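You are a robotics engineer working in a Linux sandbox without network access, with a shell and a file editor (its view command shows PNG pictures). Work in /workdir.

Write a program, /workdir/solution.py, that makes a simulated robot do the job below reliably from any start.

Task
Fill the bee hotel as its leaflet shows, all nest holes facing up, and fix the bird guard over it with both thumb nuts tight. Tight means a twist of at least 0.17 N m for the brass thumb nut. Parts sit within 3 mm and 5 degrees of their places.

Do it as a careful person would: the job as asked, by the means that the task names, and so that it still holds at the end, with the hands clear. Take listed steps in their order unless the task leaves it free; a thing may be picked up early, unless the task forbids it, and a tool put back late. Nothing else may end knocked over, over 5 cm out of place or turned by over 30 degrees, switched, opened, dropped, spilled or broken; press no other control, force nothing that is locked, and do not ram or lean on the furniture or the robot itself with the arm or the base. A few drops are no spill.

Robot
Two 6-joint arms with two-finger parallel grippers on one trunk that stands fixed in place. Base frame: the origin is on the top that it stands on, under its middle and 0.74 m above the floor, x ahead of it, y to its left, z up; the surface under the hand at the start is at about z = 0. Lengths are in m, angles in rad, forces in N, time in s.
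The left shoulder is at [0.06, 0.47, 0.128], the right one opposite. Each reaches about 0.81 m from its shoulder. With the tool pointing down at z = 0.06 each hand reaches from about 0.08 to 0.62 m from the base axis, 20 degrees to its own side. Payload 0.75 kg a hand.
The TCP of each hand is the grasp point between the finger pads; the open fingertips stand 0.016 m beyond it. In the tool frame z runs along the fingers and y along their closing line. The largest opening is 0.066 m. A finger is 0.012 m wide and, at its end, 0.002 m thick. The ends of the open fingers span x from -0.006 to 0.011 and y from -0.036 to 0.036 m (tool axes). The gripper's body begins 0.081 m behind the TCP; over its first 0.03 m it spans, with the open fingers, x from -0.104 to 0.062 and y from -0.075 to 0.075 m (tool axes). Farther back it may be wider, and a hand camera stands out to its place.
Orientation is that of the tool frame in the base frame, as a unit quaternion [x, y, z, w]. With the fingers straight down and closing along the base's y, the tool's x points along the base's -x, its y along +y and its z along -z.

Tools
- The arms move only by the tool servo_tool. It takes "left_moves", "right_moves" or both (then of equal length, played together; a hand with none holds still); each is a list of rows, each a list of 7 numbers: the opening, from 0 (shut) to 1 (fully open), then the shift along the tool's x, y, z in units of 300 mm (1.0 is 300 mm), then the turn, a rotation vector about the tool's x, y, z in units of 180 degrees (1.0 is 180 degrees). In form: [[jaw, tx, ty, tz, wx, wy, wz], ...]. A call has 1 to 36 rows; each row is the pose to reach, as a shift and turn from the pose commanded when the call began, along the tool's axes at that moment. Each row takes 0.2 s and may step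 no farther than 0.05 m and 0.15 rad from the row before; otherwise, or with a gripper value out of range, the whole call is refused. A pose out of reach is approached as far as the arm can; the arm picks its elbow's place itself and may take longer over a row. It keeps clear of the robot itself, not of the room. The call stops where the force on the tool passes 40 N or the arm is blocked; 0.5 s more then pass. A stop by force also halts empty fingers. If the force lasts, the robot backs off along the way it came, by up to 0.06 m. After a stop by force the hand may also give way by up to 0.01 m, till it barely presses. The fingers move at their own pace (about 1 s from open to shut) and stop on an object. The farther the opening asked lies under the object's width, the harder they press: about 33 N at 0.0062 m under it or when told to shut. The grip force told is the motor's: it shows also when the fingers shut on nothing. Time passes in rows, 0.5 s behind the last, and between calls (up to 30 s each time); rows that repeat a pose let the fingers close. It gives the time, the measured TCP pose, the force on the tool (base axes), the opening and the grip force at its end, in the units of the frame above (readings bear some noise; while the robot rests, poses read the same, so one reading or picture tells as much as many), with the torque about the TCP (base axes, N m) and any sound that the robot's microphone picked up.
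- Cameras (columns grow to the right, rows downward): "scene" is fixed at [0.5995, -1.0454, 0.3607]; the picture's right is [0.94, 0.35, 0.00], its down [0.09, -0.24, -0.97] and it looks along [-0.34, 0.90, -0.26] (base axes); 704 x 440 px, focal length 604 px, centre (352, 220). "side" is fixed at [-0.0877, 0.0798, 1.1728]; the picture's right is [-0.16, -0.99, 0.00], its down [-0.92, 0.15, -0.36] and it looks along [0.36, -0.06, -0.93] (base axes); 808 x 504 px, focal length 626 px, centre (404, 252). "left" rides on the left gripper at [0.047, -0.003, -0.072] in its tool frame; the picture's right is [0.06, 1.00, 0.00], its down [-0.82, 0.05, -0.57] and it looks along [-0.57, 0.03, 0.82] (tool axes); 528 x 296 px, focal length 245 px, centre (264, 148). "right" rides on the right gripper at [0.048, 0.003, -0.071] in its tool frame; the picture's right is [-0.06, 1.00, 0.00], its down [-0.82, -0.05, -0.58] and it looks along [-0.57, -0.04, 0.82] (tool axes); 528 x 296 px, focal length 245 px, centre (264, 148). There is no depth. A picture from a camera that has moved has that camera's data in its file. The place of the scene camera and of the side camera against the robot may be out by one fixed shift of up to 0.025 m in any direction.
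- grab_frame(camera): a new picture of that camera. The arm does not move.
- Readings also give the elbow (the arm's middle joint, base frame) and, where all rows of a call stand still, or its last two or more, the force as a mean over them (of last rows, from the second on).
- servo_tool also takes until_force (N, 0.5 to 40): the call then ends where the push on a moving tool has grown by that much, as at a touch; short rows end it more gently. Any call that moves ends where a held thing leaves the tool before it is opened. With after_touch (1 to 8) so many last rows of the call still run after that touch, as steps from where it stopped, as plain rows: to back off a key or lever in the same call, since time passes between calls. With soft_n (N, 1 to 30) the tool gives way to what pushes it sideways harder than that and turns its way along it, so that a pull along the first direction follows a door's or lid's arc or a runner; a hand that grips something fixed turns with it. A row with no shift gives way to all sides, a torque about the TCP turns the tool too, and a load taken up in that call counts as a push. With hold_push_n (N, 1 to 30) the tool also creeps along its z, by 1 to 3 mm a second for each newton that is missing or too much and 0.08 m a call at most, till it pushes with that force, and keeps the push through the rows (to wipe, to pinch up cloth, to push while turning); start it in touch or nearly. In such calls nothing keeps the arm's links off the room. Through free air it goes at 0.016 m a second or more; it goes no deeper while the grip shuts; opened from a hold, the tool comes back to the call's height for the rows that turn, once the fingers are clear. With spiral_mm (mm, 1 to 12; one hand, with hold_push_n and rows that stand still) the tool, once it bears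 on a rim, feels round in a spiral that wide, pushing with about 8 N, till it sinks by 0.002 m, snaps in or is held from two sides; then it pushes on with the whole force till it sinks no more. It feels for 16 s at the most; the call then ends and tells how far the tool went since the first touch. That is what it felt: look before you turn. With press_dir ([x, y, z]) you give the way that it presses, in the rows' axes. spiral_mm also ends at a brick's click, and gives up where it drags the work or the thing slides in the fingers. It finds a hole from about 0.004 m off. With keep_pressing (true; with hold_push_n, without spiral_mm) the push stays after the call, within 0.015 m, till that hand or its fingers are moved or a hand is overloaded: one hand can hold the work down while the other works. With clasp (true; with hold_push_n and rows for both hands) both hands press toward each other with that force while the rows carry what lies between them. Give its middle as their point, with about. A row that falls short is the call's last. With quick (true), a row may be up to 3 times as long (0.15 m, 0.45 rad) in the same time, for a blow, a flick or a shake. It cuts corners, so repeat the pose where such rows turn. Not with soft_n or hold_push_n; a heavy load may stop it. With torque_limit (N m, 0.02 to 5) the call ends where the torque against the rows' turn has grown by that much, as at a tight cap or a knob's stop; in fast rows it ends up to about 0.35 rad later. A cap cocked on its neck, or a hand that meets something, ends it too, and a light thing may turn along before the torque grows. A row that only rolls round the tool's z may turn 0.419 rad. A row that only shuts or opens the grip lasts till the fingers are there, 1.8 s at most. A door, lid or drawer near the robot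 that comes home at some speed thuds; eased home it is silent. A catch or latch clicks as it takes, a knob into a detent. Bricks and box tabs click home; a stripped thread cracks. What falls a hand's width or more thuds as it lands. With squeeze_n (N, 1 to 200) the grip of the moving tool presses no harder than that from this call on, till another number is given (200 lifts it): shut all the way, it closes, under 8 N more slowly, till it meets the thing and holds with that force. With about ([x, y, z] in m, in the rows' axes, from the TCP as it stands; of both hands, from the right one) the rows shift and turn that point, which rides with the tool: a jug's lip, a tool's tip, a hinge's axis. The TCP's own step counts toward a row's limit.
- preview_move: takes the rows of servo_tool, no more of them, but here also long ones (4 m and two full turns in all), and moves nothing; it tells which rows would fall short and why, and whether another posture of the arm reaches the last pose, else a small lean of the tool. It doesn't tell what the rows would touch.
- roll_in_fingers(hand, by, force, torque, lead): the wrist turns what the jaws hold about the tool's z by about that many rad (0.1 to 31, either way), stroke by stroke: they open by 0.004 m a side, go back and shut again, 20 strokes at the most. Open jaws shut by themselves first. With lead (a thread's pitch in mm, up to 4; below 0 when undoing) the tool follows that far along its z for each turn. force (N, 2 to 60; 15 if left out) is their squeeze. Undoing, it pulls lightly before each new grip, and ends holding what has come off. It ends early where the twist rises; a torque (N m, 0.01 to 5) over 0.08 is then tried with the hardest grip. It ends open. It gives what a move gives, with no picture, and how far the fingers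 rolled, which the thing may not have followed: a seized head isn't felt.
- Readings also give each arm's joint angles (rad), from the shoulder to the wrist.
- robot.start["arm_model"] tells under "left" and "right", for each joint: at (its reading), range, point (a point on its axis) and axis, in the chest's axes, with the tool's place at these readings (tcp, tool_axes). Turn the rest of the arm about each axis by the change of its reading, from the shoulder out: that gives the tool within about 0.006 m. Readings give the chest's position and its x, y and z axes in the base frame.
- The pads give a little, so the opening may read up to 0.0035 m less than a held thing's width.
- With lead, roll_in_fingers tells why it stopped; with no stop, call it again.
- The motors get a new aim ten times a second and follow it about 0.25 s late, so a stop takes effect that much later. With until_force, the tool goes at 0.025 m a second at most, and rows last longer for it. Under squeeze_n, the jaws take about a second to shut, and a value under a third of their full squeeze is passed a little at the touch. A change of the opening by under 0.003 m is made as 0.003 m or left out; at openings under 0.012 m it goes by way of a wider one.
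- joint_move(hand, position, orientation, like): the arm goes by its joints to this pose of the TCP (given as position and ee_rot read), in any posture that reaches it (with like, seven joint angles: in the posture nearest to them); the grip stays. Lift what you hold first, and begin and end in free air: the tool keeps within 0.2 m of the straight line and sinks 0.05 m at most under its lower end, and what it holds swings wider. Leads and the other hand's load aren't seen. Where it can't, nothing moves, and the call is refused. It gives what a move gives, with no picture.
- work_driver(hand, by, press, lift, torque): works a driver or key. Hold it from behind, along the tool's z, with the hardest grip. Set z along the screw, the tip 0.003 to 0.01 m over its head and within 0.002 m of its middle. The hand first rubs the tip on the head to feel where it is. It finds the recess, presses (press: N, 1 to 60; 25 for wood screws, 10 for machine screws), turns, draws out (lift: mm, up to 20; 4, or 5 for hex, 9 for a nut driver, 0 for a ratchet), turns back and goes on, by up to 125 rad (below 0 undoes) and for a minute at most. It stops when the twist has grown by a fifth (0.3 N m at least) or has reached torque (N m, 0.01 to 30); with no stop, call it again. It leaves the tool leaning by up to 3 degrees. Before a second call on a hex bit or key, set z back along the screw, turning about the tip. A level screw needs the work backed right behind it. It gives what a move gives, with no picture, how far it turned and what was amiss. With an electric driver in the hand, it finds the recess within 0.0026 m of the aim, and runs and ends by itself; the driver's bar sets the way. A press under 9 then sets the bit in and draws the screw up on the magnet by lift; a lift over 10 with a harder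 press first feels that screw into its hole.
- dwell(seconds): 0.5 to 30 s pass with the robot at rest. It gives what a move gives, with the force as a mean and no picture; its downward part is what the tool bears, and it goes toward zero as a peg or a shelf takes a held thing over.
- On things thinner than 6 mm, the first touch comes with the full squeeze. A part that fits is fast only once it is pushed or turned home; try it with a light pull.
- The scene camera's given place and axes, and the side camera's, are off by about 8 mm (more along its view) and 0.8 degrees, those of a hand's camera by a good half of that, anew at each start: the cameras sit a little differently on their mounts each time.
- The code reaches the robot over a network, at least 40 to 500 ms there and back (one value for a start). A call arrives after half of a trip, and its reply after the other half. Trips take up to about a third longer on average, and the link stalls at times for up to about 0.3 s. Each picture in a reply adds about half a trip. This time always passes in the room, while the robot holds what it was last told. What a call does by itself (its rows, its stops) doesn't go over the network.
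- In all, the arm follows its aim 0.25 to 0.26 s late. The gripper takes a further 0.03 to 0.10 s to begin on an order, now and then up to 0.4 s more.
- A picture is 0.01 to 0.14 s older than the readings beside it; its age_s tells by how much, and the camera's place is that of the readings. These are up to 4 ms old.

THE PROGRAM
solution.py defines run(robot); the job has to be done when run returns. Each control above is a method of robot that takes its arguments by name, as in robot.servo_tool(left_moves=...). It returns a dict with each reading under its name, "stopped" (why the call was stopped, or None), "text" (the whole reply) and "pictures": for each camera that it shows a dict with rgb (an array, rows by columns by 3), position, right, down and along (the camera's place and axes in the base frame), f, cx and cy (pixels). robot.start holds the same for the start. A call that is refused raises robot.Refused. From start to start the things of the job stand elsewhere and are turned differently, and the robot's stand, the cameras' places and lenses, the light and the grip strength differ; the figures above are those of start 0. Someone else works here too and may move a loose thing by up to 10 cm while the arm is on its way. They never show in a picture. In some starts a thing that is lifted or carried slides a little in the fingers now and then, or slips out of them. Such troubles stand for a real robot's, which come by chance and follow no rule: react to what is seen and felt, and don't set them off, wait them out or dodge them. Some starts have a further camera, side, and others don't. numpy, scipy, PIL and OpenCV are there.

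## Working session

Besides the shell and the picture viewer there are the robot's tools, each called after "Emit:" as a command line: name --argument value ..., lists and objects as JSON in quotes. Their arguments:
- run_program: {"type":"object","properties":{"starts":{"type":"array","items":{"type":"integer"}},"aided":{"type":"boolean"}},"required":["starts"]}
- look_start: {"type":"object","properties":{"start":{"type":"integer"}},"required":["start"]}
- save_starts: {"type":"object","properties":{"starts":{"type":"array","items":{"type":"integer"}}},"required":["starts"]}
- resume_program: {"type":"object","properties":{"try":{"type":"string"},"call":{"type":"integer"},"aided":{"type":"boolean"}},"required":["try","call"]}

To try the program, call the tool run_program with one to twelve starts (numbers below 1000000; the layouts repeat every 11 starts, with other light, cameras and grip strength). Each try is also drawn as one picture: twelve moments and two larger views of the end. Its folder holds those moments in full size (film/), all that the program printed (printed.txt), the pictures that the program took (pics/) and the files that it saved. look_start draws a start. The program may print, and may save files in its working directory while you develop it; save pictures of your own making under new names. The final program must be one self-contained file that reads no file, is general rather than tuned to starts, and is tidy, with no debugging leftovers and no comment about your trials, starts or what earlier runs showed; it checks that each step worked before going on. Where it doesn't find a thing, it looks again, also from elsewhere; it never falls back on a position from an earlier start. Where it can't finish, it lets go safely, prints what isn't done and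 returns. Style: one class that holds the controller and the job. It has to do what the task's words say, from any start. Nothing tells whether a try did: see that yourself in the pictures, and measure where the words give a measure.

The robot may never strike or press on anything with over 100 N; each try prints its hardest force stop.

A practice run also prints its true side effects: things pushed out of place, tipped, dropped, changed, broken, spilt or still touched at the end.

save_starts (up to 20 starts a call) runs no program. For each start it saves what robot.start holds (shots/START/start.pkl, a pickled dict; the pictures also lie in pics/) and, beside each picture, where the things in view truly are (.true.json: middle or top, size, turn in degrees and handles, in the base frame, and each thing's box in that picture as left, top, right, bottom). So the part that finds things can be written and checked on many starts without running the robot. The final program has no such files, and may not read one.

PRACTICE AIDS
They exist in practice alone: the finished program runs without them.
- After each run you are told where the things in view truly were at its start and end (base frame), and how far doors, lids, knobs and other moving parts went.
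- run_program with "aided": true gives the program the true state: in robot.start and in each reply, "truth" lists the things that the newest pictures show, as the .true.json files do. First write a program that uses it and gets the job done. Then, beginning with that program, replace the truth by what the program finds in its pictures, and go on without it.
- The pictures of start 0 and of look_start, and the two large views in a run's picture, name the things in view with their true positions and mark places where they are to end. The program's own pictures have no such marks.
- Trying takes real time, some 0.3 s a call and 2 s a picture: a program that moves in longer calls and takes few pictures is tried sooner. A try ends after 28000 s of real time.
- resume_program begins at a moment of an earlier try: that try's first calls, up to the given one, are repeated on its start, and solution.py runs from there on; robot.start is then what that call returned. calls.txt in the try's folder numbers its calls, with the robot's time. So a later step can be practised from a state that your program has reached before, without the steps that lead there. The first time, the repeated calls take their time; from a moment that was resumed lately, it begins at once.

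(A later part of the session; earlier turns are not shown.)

```bash
cd /workdir && cat src/c_arm.py
```

```text
# ---------------------------------------------------------------- the arms

LINK_TO_TOOL = np.array([[0.0, 0, 1], [0, 1, 0], [-1, 0, 0]])
REAL_JOINTS = [0, 1, 3, 4, 5, 6]
ROW_UNITS = np.array([0.3, 0.3, 0.3, np.pi, np.pi, np.pi])
FULL_GAP = 0.066


def tool_reading(reply, side):
    return frame(reply[side + '_position'], Rotation.from_quat(reply[side + '_ee_rot']).as_matrix())


def make_arm(side, start):
    """An arm's geometry and state. Its joints are heading, shoulder, elbow, roll, pitch and spin."""
    model = start['arm_model'][side]
    points = np.array(model['point'])[REAL_JOINTS]
    upper = points[2] - points[1]
    mirror = np.sign(model['axis'][0][2])
    arm = Rec(side=side, mirror=mirror, signs=np.array([mirror, 1, 1, mirror, 1, mirror]),
              shoulder=points[1] + start['chest position'], limits=np.array(model['range'])[REAL_JOINTS],
              upper=np.linalg.norm(upper), fore=np.linalg.norm(points[4] - points[2]),
              hand=np.linalg.norm(np.array(model['tcp']) - points[4]),
              bend=np.arctan2(upper[2], np.hypot(*upper[:2])) + model['at'][1],
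              offsets=np.zeros(6), foot=np.eye(4), drag=np.zeros(6), trim=np.zeros(6), anchored=False, jaw=1.0, gap=FULL_GAP, held=None, hold=None)
    arm.read = np.array(model['at'])[REAL_JOINTS] * arm.signs
    arm.goal = arm.read
    arm.aim = forward(arm, arm.read)
    arm.told_camera = inv(tool_reading(start, side)) @ open_view(start['pictures'][side]).told
    arm.camera = arm.told_camera
    return arm


def links(arm, joints):
    """The elbow, the wrist, the forearm's direction and the tool's pose."""
    heading, shoulder, elbow, roll, pitch, spin = joints
    turn = rot((0, 0, heading))
    fore = turn @ rot((0, shoulder + elbow - np.pi / 2, 0))
    hand = fore @ rot((roll, 0, 0)) @ rot((0, pitch, 0)) @ rot((spin, 0, 0))
    knee = arm.shoulder + turn @ rot((0, shoulder - arm.bend, 0))[:, 0] * arm.upper
    wrist = knee + fore[:, 0] * arm.fore
    return knee, wrist, fore[:, 0], frame(wrist + hand[:, 0] * arm.hand, hand @ LINK_TO_TOOL)


def forward(arm, joints):
    return links(arm, joints)[3]


def stretch(arm, pose):
    """The wrist's distance from the shoulder as a share of the straight arm."""
    wrist = pose[:3, 3] - pose[:3, 2] * arm.hand
    return np.linalg.norm(wrist - carry(arm.foot, arm.shoulder)) / (arm.upper + arm.fore)


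def inverse(arm, pose):
    """The joints, elbow up, that come nearest to a pose of the tool."""
    wrist = pose[:3, 3] - pose[:3, 2] * arm.hand - arm.shoulder
    span = min(np.linalg.norm(wrist), arm.upper + arm.fore - 1e-6)
    slope = np.arctan2(wrist[2], np.hypot(*wrist[:2]))
    excess = (arm.upper ** 2 - arm.fore ** 2) / span
    rise = slope + np.arccos(np.clip((span + excess) / (2 * arm.upper), -1, 1))
    fall = slope - np.arccos(np.clip((span - excess) / (2 * arm.fore), -1, 1))
    heading, shoulder = np.arctan2(wrist[1], wrist[0]), arm.bend - rise
    hand = (rot((0, 0, heading)) @ rot((0, -fall, 0))).T @ pose[:3, :3] @ LINK_TO_TOOL.T
    return np.array([heading, shoulder, np.pi / 2 - fall - shoulder, np.arctan2(hand[1, 0], -hand[2, 0]),
                     np.arccos(np.clip(hand[0, 0], -1, 1)), np.arctan2(hand[0, 1], hand[0, 2])])


def tool_at(arm, joints):
    """Where the tool truly is at these true joint angles."""
    return arm.foot @ forward(arm, joints)


def joints_for(arm, pose):
    return inverse(arm, inv(arm.foot) @ pose)


def reachable(arm, pose, most=0.985):
    if stretch(arm, pose) > most:
        return False
    joints = joints_for(arm, pose)
    read = joints - arm.offsets
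    return (read > arm.limits[:, 0] + 0.05).all() and (read < arm.limits[:, 1] - 0.05).all() and joints[4] > 0.3


def lag(arm, joints, drag):
    """How far the command must lead the joints, by their weight and by friction on the side given by drag."""
    knee, wrist, along, tool = links(arm, joints)
    across = np.array([-np.sin(joints[0]), np.cos(joints[0]), 0])
    masses = [((arm.shoulder + knee) / 2, 7.8), (knee + 0.2 * along, 7.8), (wrist + 0.07 * tool[:3, 2], 8.8)]
    moment = np.cross(masses[2][0] - wrist, -UP * masses[2][1])
    load = sum(across @ np.cross(point - arm.shoulder, -UP * weight) for point, weight in masses)
    sag = [0, -2.7 * load, -6, -25 * moment @ along, -30 * moment @ rot(along * joints[3]) @ across, 0]
    return (np.array(sag) + drag * [3.5, 4 + 2.2 * abs(load), 8, 3, 6, 6.5]) * 1e-3


def pointing_down(position, facing, lean=0.0):
    """A pose of the tool whose camera looks toward the bearing facing, the fingers leaning that way by lean."""
    return frame(position, rot((0, 0, facing)) @ rot((0, -lean, 0)) @ np.diag([-1.0, 1, -1]))


def polar(arm, inward, radius, height, spin=0.0, lean=0.0):
    """A pose of the tool by its bearing from the shoulder, counted toward the other arm."""
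    heading = inward * arm.mirror
    position = np.r_[arm.shoulder[:2] + radius * np.array([np.cos(heading), np.sin(heading)]), height]
    return pointing_down(position, heading, lean) @ flat(0, 0, spin * arm.mirror)


def joint_line(arm, start, end, pace=1.0):
    """Joints from start to end in steps that each fit one row."""
    poses = [forward(arm, start + (end - start) * share) for share in np.linspace(0, 1, 7)]
    steps = np.array([step_of(inv(a) @ b) for a, b in zip(poses, poses[1:])])
    need = max(np.linalg.norm(steps[:, :3], axis=1).max() / 0.04, np.linalg.norm(steps[:, 3:], axis=1).max() / 0.125)
    count = int(6 * need / pace) + 1
    return [start + (end - start) * (i + 1) / count for i in range(count)]


def eased(start, path, rest=0):
    """The path with its last step drawn out, so that the arm doesn't run on."""
    before = path[-2] if len(path) > 1 else start
    return path[:-1] + [before + (path[-1] - before) * share for share in [0.6, 0.9] + [1.0] * (1 + rest)]


# ---------------------------------------------------------------- clearances

def solids(things):
    """The faces of all convex pieces of these things, in the room's axes."""
    planes = [np.zeros((0, 10, 4))]
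    for thing in things:
        normals = thing.model.planes[..., :3] @ thing.pose[:3, :3].T
        planes.append(np.dstack([normals, thing.model.planes[..., 3] + normals @ thing.pose[:3, 3]]))
    return np.concatenate(planes)


def clearance(planes, balls):
    """The least room between the solids and some balls (centre and radius)."""
    middle = balls[:, :3].mean(0)
    extent = (np.linalg.norm(balls[:, :3] - middle, axis=1) + balls[:, 3]).max()
    planes = planes[(planes[..., :3] @ middle - planes[..., 3]).max(1) < extent + 0.03]
    if not len(planes):
        return 0.03
    return min(0.03, ((planes[..., :3] @ balls[:, :3].T - planes[..., 3:]).max(1) - balls[:, 3]).min())


def box_balls(low, high, radius):
    ticks = [np.linspace(a + 0.7 * radius, b - 0.7 * radius, int((b - a) / (1.3 * radius)) + 1) for a, b in zip(low, high)]
    centres = np.stack(np.meshgrid(*ticks), -1).reshape(-1, 3)
    return np.c_[centres, np.full(len(centres), radius)]


def finger_balls():
    """One shut finger, in mm."""
    balls = [box_balls((-9, 2, -81), (26, 45, -38), 10)]
    for back in (0.6, 3, 6, 10, 14, 18, 23, 28, 34, 40, 47):
        for x in np.linspace(-1.3 - 0.355 * back, 8.6 + 0.2 * back, int(3 + back / 10)):
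            balls.append([(x, y, 16 - back, 0.6) for y in (0.6 + 0.096 * back, 1.3 + 0.43 * back)])
    return np.concatenate(balls)


FINGER = finger_balls() * MM
PALM = np.concatenate([box_balls((-30, -75, -108), (30, 75, -81), 14), box_balls((28, -14, -95), (62, 14, -66), 10),
                       box_balls((-104, -25, -150), (-25, 25, -95), 16), box_balls((-38, -38, -230), (38, 38, -105), 24)]) * MM


def hand_balls(gap):
    finger = FINGER + [0, gap / 2, 0, 0]
    return np.concatenate([finger, finger * [1, -1, 1, 1], PALM])


def moved(pose, balls):
    return np.c_[carry(pose, balls[:, :3]), balls[:, 3]]


def lifted(pose, height):
    return frame(UP * height) @ pose


def within_reach(arm, pose, pivot, most=0.985):
    """The pose, leaning outward about a point of the tool no more than it takes to reach it; None if that won't do."""
    point = carry(pose, pivot)
    axis = np.cross(point - arm.shoulder, UP)
    for angle in np.arange(0, 45, 1.5) * DEG:
        leaning = frame(point, rot(axis / np.linalg.norm(axis) * angle)) @ frame(-point) @ pose
        if reachable(arm, leaning, most):
            return leaning
    return None


def column(arm, pose, rise, pivot):
    """Joint angles from a pose of the tool straight up by rise; None if they are out of reach."""
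    poses = [within_reach(arm, lifted(pose, z), pivot) for z in np.linspace(0, rise, int(rise / 0.022) + 2)[1:]]
    return None if any(each is None for each in poses) else [joints_for(arm, each) for each in poses]


def route(arm, start, end, planes, gap, load=None):
    """A path in joint angles between two poses of the tool, up, across and down, that touches nothing."""
    hand = hand_balls(gap)
    whole = hand if load is None else np.r_[hand, load]
    pivot = np.zeros(3) if load is None else load[:, :3].mean(0) * 1.5
    for height in (0.165, 0.135, 0.112, 0.2, 0.24):
        rises = [max(height - moved(pose, whole)[:, 2].min(), 1e-4) for pose in (start, end)]
        up, down = column(arm, start, rises[0], pivot), column(arm, end, rises[1], pivot)
        if up is None or down is None:
            continue
        across = joint_line(arm, up[-1], down[-1])
        fine = joint_line(arm, up[-1], down[-1], 0.5)
        if (all(clearance(planes, moved(tool_at(arm, joints), whole)) > 0.012 for joints in fine)
                and all(clearance(planes, moved(tool_at(arm, joints), hand)) > 0.001 for joints in up + down)):
            return up + across + down[-2::-1] + [joints_for(arm, end)]
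    return None


# ---------------------------------------------------------------- choosing a grip

OPEN_BY, LET_GO_BY = 0.012, 0.006
NUT_PAD = np.array([0, 0, 10 * MM])


def strain(arm, pose, rise):
    """How awkward it is to work at a pose of the tool and up to rise above it."""
    top = lifted(pose, rise)
    if not reachable(arm, top) or not reachable(arm, pose):
        return np.inf
    return (max(stretch(arm, top) - 0.88, 0) / 0.1) ** 2 + (max(abs(joints_for(arm, pose)[5]) - 2.2, 0) / 0.8) ** 2


def room_for(planes, pose, gap, rises):
    hand = hand_balls(gap)
    return min(clearance(planes, moved(lifted(pose, rise), hand)) for rise in rises)


def grips_on(arm, thing, leans):
    """The grips that an arm can reach, each with the tool's pose in the thing's axes."""
    found = []
    for point in thing.kind.holds:
        for facing in np.arange(thing.kind.facings) * 2 * np.pi / thing.kind.facings:
            for lean in leans:
                grip = pointing_down(point, facing, lean) @ frame(-thing.kind.pad)
                cost = 0.5 * strain(arm, thing.pose @ grip, 0.03) + (lean / (28 * DEG)) ** 2 + (point[2] - thing.kind.holds[0, 2]) / 0.01
                if cost < np.inf:
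                    found.append(Rec(pose=grip, cost=cost, room=None))
    return found


def plan_move(arm, thing, goals, rise, planes, leans=None):
    """The best way for an arm to take a thing and set it down at one of the goals, coming from rise above."""
    options = []
    for grip in grips_on(arm, thing, thing.kind.leans if leans is None else leans):
        spin = joints_for(arm, thing.pose @ grip.pose)[5]
        for goal in goals:
            cost = grip.cost + strain(arm, goal @ grip.pose, rise)
            if cost < np.inf:
                options.append((cost + 0.1 * abs(joints_for(arm, goal @ grip.pose)[5] - spin), grip, goal))
    best, width = None, thing.kind.width
    for cost, grip, goal in sorted(options, key=lambda option: option[0]):
        if best and cost > best.cost:
            break
        if grip.room is None:
            grip.room = room_for(planes, thing.pose @ grip.pose, width + OPEN_BY, (0.0005, 0.012, 0.03))
        room = room_for(planes, lifted(goal @ grip.pose, thing.kind.drop), width + LET_GO_BY, (0.001, 0.015, 0.03)) if grip.room > 0 else 0
        cost += sum(max(1 - each / 0.008, 0) for each in (grip.room, room))
        if room > 0 and (not best or cost < best.cost) and route(
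                arm, thing.pose @ grip.pose, lifted(goal @ grip.pose, rise), planes, width, moved(inv(grip.pose), thing.kind.balls)):
            best = Rec(arm=arm, thing=thing, grip=grip.pose, goal=goal, cost=cost)
    return best


def turned_ways(pose, folds):
    return [pose @ flat(0, 0, 2 * np.pi * i / folds) for i in range(folds)]


def cheapest(plans):
    return min((plan for plan in plans if plan), key=lambda plan: plan.cost, default=None)


def free_spots(arms, kind, planes):
    """Places on the table with room for a kind of thing and for a hand, those that both arms reach easily first."""
    ring = np.array([(x, y, z, 0.02) for z in (0.0215, 0.06) for share in (0, 0.5, 1)
                     for x, y in circle(16, share * (kind.radius + 0.012))])
    spots, raised = [], planes[planes[:, 0, 3] != 0]
    for x in np.arange(0.1, 0.62, 0.025):
        for y in np.arange(-0.5, 0.51, 0.025):
            room = clearance(raised, ring + [x, y, 0, 0])
            if room > 0:
                away = [np.hypot(x - arm.shoulder[0], y - arm.shoulder[1]) for arm in arms]
                spots.append((max(max(away), 0.5) - 2 * room, x, y))
    apart = []
    for _, x, y in sorted(spots):
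        if all(np.hypot(x - a, y - b) > 0.06 for a, b in apart):
            apart.append((x, y))
    return apart


def plan_stage(arms, thing, goals, rise, planes):
    """A move to a free place on the table from which the thing goes on to one of the goals more easily."""
    kind, plans = thing.kind, []
    for x, y in free_spots(arms, kind, planes)[:12]:
        for yaw in np.linspace(0, 2 * np.pi / kind.folds, max(1, 8 // kind.folds) if kind.facings < 24 else 1, endpoint=False):
            staged = make_thing(thing.name, flat(x, y, yaw))
            onward = cheapest(plan_move(arm, staged, goals, rise, planes) for arm in arms)
            ways = turned_ways(staged.pose, 12 if kind.facings == 24 else kind.folds)
            plan = onward and cheapest(plan_move(arm, thing, ways, 0.03, planes) for arm in arms)
            if plan:
                plan.cost = 0.5 * plan.cost + onward.cost
                plans.append(plan)
        if len(plans) > 3:
            break
    return cheapest(plans)


def turning_pose(arm, nut):
    """The pose, as upright as the arm's reach allows, in which the fingers turn a nut; None if it is too far."""
    point = carry(nut.pose, UP * 10.5 * MM)
    pose = pointing_down(point + UP * 0.025, np.arctan2(*(point - arm.shoulder)[1::-1])) @ frame(-NUT_PAD)
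    pose = within_reach(arm, pose, NUT_PAD, 0.98)
    return None if pose is None else lifted(pose, -0.025)


def lookouts(arm, point, distance, spin=0.0):
    """Poses from which the hand's camera sees a point past the fingers, the easiest first."""
    found = []
    for facing in np.arange(0, 360, 20) * DEG:
        for lean in np.array([0, 12, 24, 36, 48, -12, -24]) * DEG:
            pose = pointing_down(point, facing, lean) @ frame((0.26 * distance - 0.047, 0, 0.072 - 0.97 * distance))
            pose = lifted(pose, max(0.16 - pose[2, 3], 0))
            cost = strain(arm, pose, 0.01)
            if cost < np.inf:
                found.append((cost + (lean / (20 * DEG)) ** 2 + 0.5 * abs(joints_for(arm, pose)[5] - spin), pose))
    return sorted(found, key=lambda each: each[0])
```

```bash
cd /workdir && cat src/d_find.py
```

```text
# ---------------------------------------------------------------- calibration

def mask_fingers(view, camera):
    free = np.ones(view.free.shape, np.uint8)
    for hull in finger_hulls(view.gap):
        pixels = project(view, carry(inv(camera), hull))
        cv2.fillConvexPoly(free, cv2.convexHull(pixels.round().astype(np.int32)), 0)
    view.free, view.fields = cv2.erode(free, np.ones((5, 5), np.uint8)).astype(np.float32), {}


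def sighting(fit, floor, **facts):
    """A fit together with the weights of its six errors."""
    cov = np.linalg.inv(fit.info + 1e-3 * np.eye(6)) + floor
    return Rec(pose=fit.pose, root=np.linalg.cholesky(np.linalg.inv(cov)).T, **facts)


def sight_fingers(arm, views):
    """Finds the tool in the camera's axes from the mean of several pictures, in which the room is blurred away."""
    view = Rec(**vars(views[0]))
    view.smooth = np.mean([each.smooth for each in views], 0)
    view.free, view.fields = np.ones_like(view.free), {}
    prior = inv(arm.told_camera)
    lever = adjoint(arm.told_camera)
    fit = fit_pose(view, finger_shape(view.gap), prior, lever @ spread(4, 4, 4, 0.4, 0.4, 0.4) @ lever.T, tries=6)
    return sighting(fit, spread(0.2, 0.1, 0.3, 0.2, 0.2, 0.2), side=arm.side, read=None, match=fit.match)


def arm_errors(arm, state):
    """The state holds the case's x, y and yaw, then for each arm its joint offsets, its camera's place and its foot's."""
    own = state[3:].reshape(2, 17)[int(arm.side == 'right')]
    foot = frame(arm.shoulder) @ nudge(np.r_[own[12:], 0]) @ frame(-arm.shoulder)
    return own[:6], arm.told_camera @ nudge(own[6:12]), foot


def case_in_view(arms, state, side, read):
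    arm = arms[side == 'right']
    offsets, camera, foot = arm_errors(arm, state)
    if read is None:
        return inv(camera)
    return inv(foot @ forward(arm, read + offsets) @ camera) @ flat(*state[:3])


def solve_calibration(arms, state, sightings):
    """The state that best explains the sightings, and its covariance."""
    centre = np.r_[state[:3], np.zeros(34)]
    own = np.r_[np.array([1.5, 0.6, 0.6, 2.8, 2.2, 2.2]) * DEG, [4 * MM] * 3, [0.4 * DEG] * 3, 6 * MM, 6 * MM, 2 * MM, [0.25 * DEG] * 2]
    width = np.r_[0.1, 0.1, 0.3, own, own]

    def errors(x):
        parts = [seen.root @ step_of(inv(seen.pose) @ case_in_view(arms, x, seen.side, seen.read)) for seen in sightings]
        return np.concatenate([part / (1 + part @ part / 25) ** 0.25 for part in parts] + [(x - centre) / width])

    result = least_squares(errors, state, x_scale=width, method='lm', ftol=1e-4)
    return result.x, np.linalg.inv(result.jac.T @ result.jac)


def expect_case(arms, state, cov, view):
    pose = case_in_view(arms, state, view.side, view.read)
    rates = np.array([step_of(inv(pose) @ case_in_view(arms, state + step, view.side, view.read)) / 1e-5
                      for step in 1e-5 * np.eye(len(state))]).T
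    return pose, rates @ cov @ rates.T + spread(1, 1, 1, 0.3, 0.3, 0.3)


# ---------------------------------------------------------------- finding things in level slices of the room

def make_grid(low, high, pitch):
    return Rec(origin=np.array(low, float), pitch=pitch, size=tuple(int(n) for n in np.ceil(np.subtract(high, low) / pitch)))


def level_slice(view, height, grid):
    """What a picture shows of the level plane at this height, and how well it shows each place."""
    back = inv(view.camera)
    lens = np.array([[view.f, 0, view.centre[0]], [0, view.f, view.centre[1]], [0, 0, 1]])
    warp = lens @ np.c_[back[:3, :2] * grid.pitch, carry(back, np.r_[grid.origin, height])]
    flags = cv2.INTER_LINEAR | cv2.WARP_INVERSE_MAP
    image = cv2.warpPerspective(view.rgb, warp, grid.size, flags=flags, borderMode=cv2.BORDER_REPLICATE)
    x, y = np.arange(grid.size[0], dtype=np.float32)[None], np.arange(grid.size[1], dtype=np.float32)[:, None]
    ahead = warp[2, 0] * x + warp[2, 1] * y + warp[2, 2] > 0.02
    free = cv2.erode(((cv2.warpPerspective(view.free, warp, grid.size, flags=flags) > 0.99) & ahead).astype(np.uint8), None)
    eye = view.camera[:3, 3] - np.r_[grid.origin, height]
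    upright = eye[2] ** 2 / ((x * grid.pitch - eye[0]) ** 2 + (y * grid.pitch - eye[1]) ** 2 + eye[2] ** 2)
    return image, (free * upright ** 2 * (upright > 0.25)).astype(np.float32)


def slice_edges(image):
    image = cv2.GaussianBlur(image, (0, 0), 0.6)
    gx, gy = cv2.Sobel(image, cv2.CV_32F, 1, 0) / 8, cv2.Sobel(image, cv2.CV_32F, 0, 1) / 8
    xx, yy, xy = (np.einsum('ijk,ijk->ij', a, b) for a, b in ((gx, gx), (gy, gy), (gx, gy)))
    return np.dstack([xx - yy, 2 * xy]) / (xx + yy + 10 ** 2)[..., None]


def match_outline(field, grid, kind, yaws, count):
    """The likeliest level poses of a kind of thing, judged by its edges at one height."""
    points, tangents = carry(kind.rest, kind.model.points), kind.model.tangents @ kind.rest[:3, :3].T
    level = (np.abs(points[:, 2] - kind.level) < 0.7 * MM) & (np.abs(tangents[:, 2]) < 0.1)
    points, tangents, weight = points[level], tangents[level], kind.model.pitch[level] / kind.model.pitch[level].sum()
    half = int(np.hypot(*points[:, :2].T).max() / grid.pitch) + 2
    channels = cv2.split(field)
    best, best_yaw = np.full(field.shape[:2], -1.0, np.float32), np.zeros(field.shape[:2])
    for yaw in yaws:
        cells = (carry(flat(0, 0, yaw), points) / grid.pitch + half).round().astype(int)
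        angle = 2 * (np.arctan2(tangents[:, 1], tangents[:, 0]) + yaw)
        score = 0
        for channel, part in zip(channels, (np.cos(angle), np.sin(angle))):
            kernel = np.zeros((2 * half + 1,) * 2, np.float32)
            np.add.at(kernel, (cells[:, 1], cells[:, 0]), -part * weight)
            score = score + cv2.filter2D(channel, -1, kernel, borderType=cv2.BORDER_CONSTANT)
        best_yaw[score > best] = yaw
        best = np.maximum(best, score)
    rows, columns = np.nonzero(best == cv2.dilate(best, np.ones((9, 9), np.uint8)))
    order = np.argsort(-best[rows, columns])[:count]
    return [Rec(score=best[r, c], pose=flat(*(grid.origin + grid.pitch * np.array([c, r])), best_yaw[r, c]) @ kind.rest)
            for r, c in zip(rows[order], columns[order])]


def first_sight_of_case(views):
    """A rough pose of the case, and the views in the order of how well they show it."""
    grid = make_grid((0, -0.35), (0.7, 0.45), 0.005)
    guesses = []
    for view in views:
        image, weight = level_slice(view, RIM * MM, grid)
        field = cv2.GaussianBlur(slice_edges(image) * (weight > 0.1)[..., None], (0, 0), 0.8)
        guesses.append(match_outline(field, grid, KINDS['case'], np.arange(0, 180, 6) * DEG, 1)[0])
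        guesses[-1].view = view

    def agree(a, b):
        step = step_of(inv(a.pose) @ b.pose)
        return np.linalg.norm(step[:2]) < 0.07 and abs(wrap(step[5], np.pi)) < 15 * DEG

    lead = max(guesses, key=lambda a: a.score ** 3 + sum(b.score ** 3 for b in guesses if agree(a, b)))
    guesses.sort(key=lambda guess: -guess.score - agree(guess, lead))
    ways = []
    for yaw in (yaw_of(lead.pose), yaw_of(lead.pose) + np.pi):
        merit = 0
        for guess in guesses[:4]:
            pose = flat(*guess.pose[:2, 3], yaw + wrap(yaw_of(guess.pose) - yaw, np.pi))
            fit = fit_pose(guess.view, CASE, inv(guess.view.camera) @ pose, spread(6, 6, 10, 3, 3, 3), tries=3)
            merit += (fit.match - 0.4) * fit.count
        ways.append((merit, yaw))
    return np.r_[lead.pose[:2, 3], max(ways)[1]], [guess.view for guess in guesses]


def calibrate(arms, state, sightings, views):
    """Takes in the views of the case one by one, so that each narrows the search in the next."""
    state, cov = solve_calibration(arms, state, sightings)
    for view in views + views:
        if any(seen.read is view.read for seen in sightings):
            continue
        pose, doubt = expect_case(arms, state, cov, view)
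        if len(seen_edges(view, CASE, pose).index) < 90:
            continue
        if not any(seen.read is not None for seen in sightings):
            doubt = spread(20, 20, 12, 3, 3, 4)
        fit = fit_pose(view, CASE, pose, doubt, tries=2 if doubt[0, 0] < (4 * MM) ** 2 else 8)
        if fit.match > 0.62 and fit.count > 80:
            sightings.append(sighting(fit, spread(0.3, 0.3, 0.3, 0.08, 0.08, 0.08), side=view.side, read=view.read))
            state, cov = solve_calibration(arms, state, sightings)
    for arm in arms:
        arm.offsets, arm.camera, arm.foot = arm_errors(arm, state)
    return state, cov


def merged_slice(views, height, grid):
    """The mean colours and edges of several pictures at one height. Only what lies at that height stays sharp."""
    colours, edges, total = 0, 0, np.full(grid.size[::-1], 1e-3, np.float32)
    for view in views:
        image, weight = level_slice(view, height, grid)
        weight = weight ** 1.5
        colours, edges, total = colours + image * weight[..., None], edges + slice_edges(image) * weight[..., None], total + weight
    return colours / total[..., None], edges / total[..., None]


def in_own_axes(pose, cov):
    """A covariance in the room's axes, put into the axes of a thing."""
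    turn = adjoint(frame(axes=pose[:3, :3].T))
    return turn @ cov @ turn.T


def seen_from(view, things):
    return [(thing.model, inv(view.camera) @ thing.pose) for thing in things]


def settle_pose(views, model, pose, others=(), most=5):
    """Moves a level pose onto the edges in the views that show it best. Gives it with the share of edges matched."""
    def shown(view):
        return len(seen_edges(view, model, inv(view.camera) @ pose, seen_from(view, others)).index)

    views = sorted(views, key=lambda view: np.linalg.norm(view.camera[:3, 3] - pose[:3, 3]))[:3 * most]
    views = sorted(views, key=shown)[-most:]
    for doubt, reaches in ((spread(2, 2, 0.7, 0.3, 0.3, 3), (3, 2, 1.5)), (spread(1, 1, 1, 0.3, 0.3, 1), (2, 1.5))):
        priors = [inv(view.camera) @ pose for view in views]
        fits = [refine_pose(view, model, prior, prior, in_own_axes(pose, doubt), seen_from(view, others), reaches)
                for view, prior in zip(views, priors)]
        weights = np.array([fit.match ** 2 * fit.count for fit in fits]) + 1e-6
        pose = kept_level(pose, np.average([step_of(inv(prior) @ fit.pose) for prior, fit in zip(priors, fits)], 0, weights))
    return pose, sum(fit.match * fit.count for fit in fits) / (sum(fit.count for fit in fits) + 8)


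def levelled(pose, height=0.0):
    return flat(pose[0, 3], pose[1, 3], yaw_of(pose), height)


def kept_level(pose, step):
    """The pose after that part of a step, given in its own axes, which slides and turns it on the table."""
    shift, turn = step.reshape(2, 3) @ pose[:3, :3].T
    return frame(pose[:3, 3] + shift * (1 - UP), rot(turn * UP) @ pose[:3, :3])


def tint(colours, grid, thing):
    """The hue in degrees and the saturation of a thing's top."""
    points = carry(thing.pose, thing.model.points)
    points = points[np.abs(points[:, 2] - thing.kind.level) < MM, :2]
    points = np.concatenate([points.mean(0) + (points - points.mean(0)) * share for share in (0.55, 0.7, 0.85)])
    colour = np.median(sample(colours, (points - grid.origin) / grid.pitch), 0)
    return cv2.cvtColor(colour[None, None] / 255, cv2.COLOR_RGB2HSV)[0, 0, :2]


def overlap(thing, other):
    """Whether the two would have to stand in the same place."""
    def inside(a, b):
        corners = carry(a.pose, np.concatenate(a.model.hulls))
        points = (corners.mean(0) + (corners - corners.mean(0)) * np.array([0, 0.4, 0.7])[:, None, None]).reshape(-1, 3)
        points[:, 2] = 0.25 * MM
        return clearance(solids([b]), np.c_[points, np.zeros(len(points))]) < 0
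    return inside(thing, other) or inside(other, thing)


def find_leaflet(views):
    """The leaflet stands behind the work and faces the robot."""
    kind, grid = KINDS['leaflet'], make_grid((0.35, -0.6), (0.7, 0.75), 0.004)
    guesses = match_outline(merged_slice(views, kind.level, grid)[1], grid, kind, np.arange(-25, 25, 1.2) * DEG, 5)
    fits = [settle_pose(views, kind.model, guess.pose) + (guess.score,) for guess in guesses]
    pose, match, _ = max(fits, key=lambda fit: fit[1] + 0.5 * fit[2])
    return [make_thing('leaflet', pose)] * bool(match > 0.55)


def find_things(views, wanted, known, low=(0.02, -0.66), high=(0.76, 0.62)):
    """Seeks the wanted things, given by their names, on the table between low and high."""
    slices, guesses = {}, []
    for name in set(wanted):
        kind = KINDS[name]
        grid = make_grid(low, high, 0.00125 if kind.radius < 0.04 else 0.002)
        if (kind.level, grid.pitch) not in slices:
            slices[kind.level, grid.pitch] = merged_slice(views, kind.level, grid)
        colours, field = slices[kind.level, grid.pitch]
        yaws = np.arange(0, 2 * np.pi / kind.folds, 1.8 * grid.pitch / kind.radius)
        tried = 0
        for guess in match_outline(field, grid, kind, yaws, 40):
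            thing = make_thing(name, guess.pose)
            if tried < 3 + wanted.count(name) and not any(overlap(thing, other) for other in known):
                tried += 1
                thing.pose, thing.match = settle_pose(views, kind.model, guess.pose, known)
                thing.score, thing.tint = guess.score, tint(colours, grid, thing)
                guesses.append(thing)
    found, wanted = [], list(wanted)
    for thing in sorted(guesses, key=lambda guess: -guess.match - 0.5 * guess.score):
        if thing.name in wanted and not any(overlap(thing, other) for other in found):
            found.append(thing)
            wanted.remove(thing.name)
    return found, guesses
```

```bash
cd /workdir && sed -n 1,300p src/e_job.py
```

```text
# ---------------------------------------------------------------- the job

# Where each hand looks from: degrees toward the other arm, radius, spin and lean.
SURVEY = {
    'left': [(0, 0.2, 0, -12), (35, 0.2, 0, -12), (70, 0.2, 0, -12), (72, 0.32, 0, 0), (45, 0.32, 0, 0), (18, 0.32, 0, 0),
             (-8, 0.32, 0, 0), (30, 0.42, 0, 0), (48, 0.44, 0, 0), (64, 0.44, 0, 0), (78, 0.44, 0, 0), (68, 0.54, 150, 22),
             (54, 0.54, 150, 22)],
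    'right': [(-25, 0.2, 0, -12), (8, 0.2, 0, -12), (40, 0.2, 0, -12), (72, 0.2, 0, -12), (75, 0.32, 0, 0), (48, 0.32, 0, 0),
              (20, 0.32, 0, 0), (-10, 0.32, 0, 0), (-8, 0.44, 0, 0), (14, 0.44, 0, 0), (36, 0.44, 0, 0), (58, 0.44, 0, 0),
              (78, 0.44, 0, 0), (66, 0.55, 165, 25), (46, 0.55, 165, 25), (26, 0.55, 165, 25), (6, 0.55, 165, 25)]}
RUN_UP = np.array([6, 15, 12, 11, 12, 15]) * 1e-3
# Where a part is tried, in units of its slack, when it doesn't go in at once.
SEARCH = [(0, 0)] * 3 + circle(6, 0.9) + [(0, 0)] + circle(8, 1.8, phase=0.4)
# The twist on a nut in N m: what is aimed at, and the least that counts as tight.
FULL_TWIST, LEAST_TWIST = 0.28, 0.19
# The opening for a regrip of a nut, and how far its pads may slant when the tool has to lean.
NUT_GAP, SKEW = 0.037, 5 * DEG


class BeeHotel:
    def __init__(self, robot):
        self.robot = robot
        self.arms = [make_arm(side, robot.start) for side in ('left', 'right')]
        self.fixtures = Rec(model=fixtures_shape(self.arms), pose=np.eye(4))
        self.things = []
        self.case = None
        self.note(robot.start)

    # ------------------------------------------------------------ moving

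    def note(self, reply):
        for arm in self.arms:
            pose = forward(arm, np.array(reply[arm.side + '_joint angles'])[REAL_JOINTS] * arm.signs)
            arm.read = inverse(arm, frame(reply[arm.side + '_position'], pose[:3, :3]))
            arm.gap = reply[arm.side + '_finger_gap']
        return reply

    def tool(self, arm):
        return tool_at(arm, arm.read + arm.offsets)

    def anchor(self, arm):
        """Makes the commanded pose known again. The hand must be in free air."""
        joints = arm.goal - arm.offsets
        aim = forward(arm, joints + lag(arm, arm.goal, arm.drag))
        self.note(self.robot.joint_move(
            hand=arm.side, position=aim[:3, 3].tolist(), orientation=Rotation.from_matrix(aim[:3, :3]).as_quat().tolist(),
            like=np.insert(joints * arm.signs, 2, 0).tolist()))
        arm.aim, arm.anchored, arm.trim = aim, True, np.zeros(6)

    def play(self, arm, path, **options):
        """Leads the arm through these true joint angles, one row each, allowing for sag and friction."""
        aims = []
        for joints in path:
            arm.drag = np.clip(arm.drag + (joints - arm.goal) / 0.002, -1, 1)
            arm.goal = joints
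            aim = forward(arm, joints - arm.offsets + lag(arm, joints, arm.drag) + arm.trim)
            before = aims[-1] if aims else arm.aim
            step = step_of(inv(before) @ aim)
            count = int(max(np.linalg.norm(step[:3]) / 0.049, np.linalg.norm(step[3:]) / 0.148)) + 1
            aims += [before @ nudge(step * (i + 1) / count) for i in range(count)]
        while aims:
            steps = np.array([step_of(inv(arm.aim) @ aim) for aim in aims[:36]])
            count = int(np.argmax(np.r_[np.linalg.norm(steps[:, 3:], axis=1) > 1.5, True]))
            rows = np.c_[np.full(count, arm.jaw), steps[:count] / ROW_UNITS].tolist()
            reply = self.note(self.robot.servo_tool(**{arm.side + '_moves': rows}, **options))
            arm.aim, aims = aims[count - 1], aims[count:]
            if reply['stopped']:
                self.say('STOPPED', reply['stopped'])  #D
                self.lose_track(arm)
            if arm.held and arm.gap < arm.held.kind.width - 7 * MM:
                thing, arm.held = arm.held, None
                thing.pose, thing.lost = self.tool(arm) @ arm.hold, True
                raise RuntimeError('the %s slipped out of the fingers' % thing.name)
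            if reply['stopped']:
                break
        return reply

    def lose_track(self, arm):
        """After a call that gave way or was cut short, the commanded pose is only known roughly."""
        arm.goal, arm.drag, arm.trim, arm.anchored = arm.read + arm.offsets, np.zeros(6), np.zeros(6), False
        arm.aim = forward(arm, arm.read + lag(arm, arm.goal, arm.drag))

    def swing(self, arm, pose):
        self.play(arm, eased(arm.goal, joint_line(arm, arm.goal, joints_for(arm, pose)), 2))

    def glide(self, arm, pose, step=0.012):
        """Moves the tool along a straight line."""
        start = tool_at(arm, arm.goal)
        way = step_of(inv(start) @ pose)
        count = int(max(np.linalg.norm(way[:3]), 0.15 * np.linalg.norm(way[3:])) / step) + 1
        return self.play(arm, eased(arm.goal, [joints_for(arm, start @ nudge(way * (i + 1) / count)) for i in range(count)]))

    def known(self, *spared):
        """The things whose places are known."""
        def placed(thing):
            return not thing.lost and (not thing.host or placed(thing.host))
        return [thing for thing in self.things if placed(thing) and not any(thing is each for each in spared)]

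    def obstacles(self, *spared):
        return solids(self.known(*spared) + [self.fixtures])

    def travel(self, arm, pose):
        """Goes up, across and down to a pose, once the other arm is out of the way."""
        other = self.arms[arm is self.arms[0]]
        if other.goal[0] * other.mirror > 0:
            self.park(other)
        load = moved(arm.hold, arm.held.kind.balls) if arm.held else None
        path = route(arm, tool_at(arm, arm.goal), pose, self.obstacles(arm.held), arm.gap, load)
        if path is None:
            raise RuntimeError('no clear way for the %s arm' % arm.side)
        arm.trim = np.zeros(6)
        stopped = self.play(arm, eased(arm.goal, path, 2))['stopped']
        if stopped:
            raise RuntimeError('the %s arm was stopped: %s' % (arm.side, stopped))
        if not arm.anchored:
            self.anchor(arm)

    def park(self, arm):
        pose = polar(arm, -10 * DEG, 0.24, 0.27)
        self.play(arm, route(arm, tool_at(arm, arm.goal), pose, self.obstacles(), arm.gap))

    def set_jaw(self, arm, gap, **options):
        arm.jaw = min(gap / FULL_GAP, 1.0)
        return self.note(self.robot.servo_tool(**{arm.side + '_moves': [[arm.jaw] + [0.0] * 6]}, **options))

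    def run_up(self, arm, target):
        """Comes down to these joint angles in one and the same way each time, so that the miss repeats."""
        way = joints_for(arm, lifted(tool_at(arm, target), 0.011)) - target
        way = np.maximum(np.abs(way), RUN_UP) * np.where(np.abs(way) > RUN_UP / 2, np.sign(way), [1, -1, 1, -1, 1, 1])
        self.play(arm, [target + way * share for share in (1, 1, 0.8, 0.6, 0.4, 0.2, 0, 0)])
        return target - arm.read - arm.offsets

    def approach(self, arm, pose, points, tolerance, tries):
        """Repeats the run-up, trimming the command, until these points of the tool stand right."""
        target = joints_for(arm, pose)
        fresh = not arm.trim.any()
        if fresh:
            arm.trim = joints_for(arm, lifted(pose, 3 * MM)) - target
        for attempt in range(tries):
            error = self.run_up(arm, target)
            miss = carry(self.tool(arm), points) - carry(pose, points)
            self.say('  run-up', 'err', error * 1000, 'miss', miss.mean(0) * 1000, np.abs(miss[:, :2]).max() * 1000, quiet=True)  #D
            if np.linalg.norm(miss[:, :2], axis=1).max() < tolerance * (1 + attempt / 10) and abs(miss[:, 2].mean()) < 1.8 * MM:
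                break
            arm.trim = arm.trim + error * max(1 / (attempt + 3 - 1.7 * fresh), 0.2) * (attempt < tries - 1)
        self.say('  approached', attempt + 1, miss.mean(0) * 1000, np.abs(miss[:, :2]).max() * 1000)  #D

    def dip(self, arm, depth):
        """Lowers the tool by the shoulder alone, so that the other joints stay where friction holds them."""
        turn = np.eye(6)[1] * depth / np.linalg.norm(self.tool(arm)[:2, 3] - arm.shoulder[:2])
        self.play(arm, [arm.goal + turn * share for share in (0.5, 1, 1)])

    def turn_wrist(self, arm, spin, **options):
        """Turns the last joint alone to this angle. Gives the reply with the twist that opposes the tool."""
        turns = np.linspace(arm.goal[5], spin, int(abs(spin - arm.goal[5]) / 0.14) + 2)[1:]
        arm.drag[:5] = 0
        reply = self.play(arm, [np.r_[arm.goal[:5], turn] for turn in turns], **options)
        return dict(reply, twist=-forward(arm, arm.read)[:3, 2] @ reply[arm.side + '_ft_torque'])

    # ------------------------------------------------------------ looking

    def look(self, arm):
        for _ in range(3):
            before = forward(arm, arm.read)
            view = open_view(self.robot.grab_frame(camera=arm.side)['pictures'][arm.side])
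            arm.read = inverse(arm, view.told @ inv(arm.told_camera))
            self.say('  look', step_of(inv(before) @ forward(arm, arm.read)) * 1000, quiet=True)  #D
            if np.linalg.norm(forward(arm, arm.read)[:3, 3] - before[:3, 3]) < 1.2 * MM:
                break
        view.side, view.read, view.gap = arm.side, arm.read, arm.gap
        self.locate(view)
        self.keep(view)  #D
        return view

    def locate(self, view):
        arm = self.arms[view.side == 'right']
        view.camera = tool_at(arm, view.read + arm.offsets) @ arm.camera
        mask_fingers(view, arm.camera)

    def survey(self):
        """Looks the table over, calibrates the arms on the case and finds everything."""
        views, sightings = [], []
        for arm in self.arms:
            self.anchor(arm)
            self.swing(arm, polar(arm, -10 * DEG, 0.24, 0.29))
        for arm in self.arms:
            for inward, radius, spin, lean in SURVEY[arm.side]:
                self.swing(arm, polar(arm, inward * DEG, radius, 0.29 + 0.03 * (lean > 0), spin * DEG, lean * DEG))
                views.append(self.look(arm))
            self.swing(arm, polar(arm, -10 * DEG, 0.24, 0.29))
            sightings.append(sight_fingers(arm, [view for view in views if view.side == arm.side]))
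            arm.camera = inv(sightings[-1].pose)
        for view in views:
            self.locate(view)
        place, best_first = first_sight_of_case(views)
        state = calibrate(self.arms, np.r_[place, np.zeros(34)], sightings, best_first)[0]
        self.say('calibrated', [sum(s.side == a.side for s in sightings) for a in self.arms], state[:3], np.array([np.linalg.norm(s.root @ step_of(inv(s.pose) @ case_in_view(self.arms, state, s.side, s.read))) for s in sightings]).round(1))  #D
        for arm in self.arms:
            arm.goal = arm.goal + arm.offsets
        for view in views:
            self.locate(view)
        self.case = make_thing('case', flat(*state[:3]))
        self.things = [self.case] + find_leaflet(views)
        wanted = [name for name, kind in KINDS.items() if name not in ('case', 'leaflet', 'tube') for _ in range(kind.count)]
        self.things += find_things(views, wanted, self.things)[0]
        self.say('found', ' '.join('%s:%.2f' % (t.name[:4], getattr(t, 'match', 0)) for t in self.things))  #D
        rack = self.loose('rack')[0]
        for x in (-63, -21, 21, 63):
            self.things.append(make_thing('tube', rack.pose))
            self.put(self.things[-1], rack, seat(x, 0, 0, 5))

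    def loose(self, name):
        return [thing for thing in self.things if thing.name == name and not thing.done]

    def put(self, thing, host, seat):
        thing.host, thing.seat = host, seat
        self.shift(thing, host.pose @ seat)

    def shift(self, thing, pose):
        """Notes a new pose for a thing and for all that sits in it."""
        thing.pose = pose
        for other in self.things:
            if other.host is thing:
                self.shift(other, pose @ other.seat)

    def around(self, view, thing):
        return seen_from(view, [other for other in self.known(thing)
                                if np.linalg.norm(other.pose[:2, 3] - thing.pose[:2, 3]) < 0.25])

    def sight(self, view, thing, doubt, tries=1, pose=None):
        """Fits a thing in a picture, starting from its known pose with a covariance in the room's axes."""
        pose = thing.pose if pose is None else pose
        fit = fit_pose(view, thing.model, inv(view.camera) @ pose, in_own_axes(pose, doubt), self.around(view, thing), tries)
        fit.pose = view.camera @ fit.pose
        self.say('  sight', thing.name, 'match %.2f n %d' % (fit.match, fit.count), step_of(inv(pose) @ fit.pose) * [1e3, 1e3, 1e3, 57.3, 57.3, 57.3])  #D
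        return fit

    def sight_held(self, arm, view):
        """Finds how the held thing sits in the fingers, where it may have slid or swung."""
        thing = arm.held
        thing.pose = self.tool(arm) @ arm.hold
        lever = adjoint(inv(arm.hold) @ frame(thing.kind.pad))
        others, spin = self.around(view, thing), 2 if thing.kind.facings > 4 else 0.5
        near, far = (fit_pose(view, thing.model, inv(arm.camera) @ arm.hold, lever @ doubt @ lever.T, others, tries)
                     for doubt, tries in ((spread(1, 0.4, 1, 0.6, 2, spin), 1), (spread(3.5, 0.4, 7, 0.6, 7, spin), 4)))
        fit = far if evidence(far) > evidence(near) + 4 + 0.02 * near.count else near
        self.say('  held', 'match %.2f/%.2f n %d' % (near.match, far.match, fit.count), step_of(inv(arm.hold) @ arm.camera @ fit.pose) * [1e3, 1e3, 1e3, 57.3, 57.3, 57.3], 'gap', arm.gap * 1000)  #D
        if fit.match > 0.45:
            arm.hold = arm.camera @ fit.pose
        thing.pose = self.tool(arm) @ arm.hold
        return fit

    def sight_host(self, view, host):
        """Finds afresh what a part goes into, and first what that sits in."""
        if host.host:
            self.sight_host(view, host.host)
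            fit = self.sight(view, host, spread(0.8, 0.8, 0.6, 0.4, 0.4, 1.2))
            if fit.match > 0.5:
                self.put(host, host.host, inv(host.host.pose) @ fit.pose)
            return
        fit = self.sight(view, host, spread(2, 2, 1, 0.3, 0.3, 0.7), pose=levelled(host.pose))
        if fit.count > 60 and fit.match < 0.45:
            host.lost = True
            raise RuntimeError('the %s is not where it was' % host.name)
        if fit.count > 60:
            self.shift(host, fit.pose)

    def look_at(self, point, distance, arms=None, spin=0.0):
        """Takes a picture of a point from above, with the arm for which that is easiest."""
        options = [(cost, arm, pose) for arm in arms or self.arms for cost, pose in lookouts(arm, point, distance, spin)[:6]]
        for _, arm, pose in sorted(options, key=lambda option: option[0]):
            if route(arm, tool_at(arm, arm.goal), pose, self.obstacles(), arm.gap):
                self.travel(arm, pose)
                return self.look(arm)
        return None

    def sight_again(self, thing, pose):
        """Takes two new pictures of a place. Gives the thing's pose if both show it there, or else None."""
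        fits = []
        for spin in (-1.2, 1.2):
            view = self.look_at(carry(pose, UP * thing.kind.level), 0.2, spin=spin)
            if view:
                fits.append(self.sight(view, thing, spread(2.5, 2.5, 3, 1.5, 1.5, 3), 3, pose))
        if not fits or min(fit.match for fit in fits) < 0.5:
            return None
        return pose @ nudge(np.mean([step_of(inv(pose) @ fit.pose) for fit in fits], 0))

    def seek(self, thing):
        """Looks for a lost thing where it came from, then farther and farther from where it was."""
        origin, thing.origin = thing.origin, None
        if origin and origin.host and self.sight_again(thing, origin.host.pose @ origin.seat) is not None:
            thing.lost = False
            return self.put(thing, origin.host, origin.seat)
        centre, views = thing.pose[:2, 3], []
        for reach, count in ((0.07, 4), (0.18, 6), (0.32, 10)):
            for x, y in circle(count, reach, *centre):
                view = self.look_at((np.clip(x, 0.1, 0.7), np.clip(y, -0.6, 0.6), 0.03), 0.31)
                views += [view] * bool(view)
```

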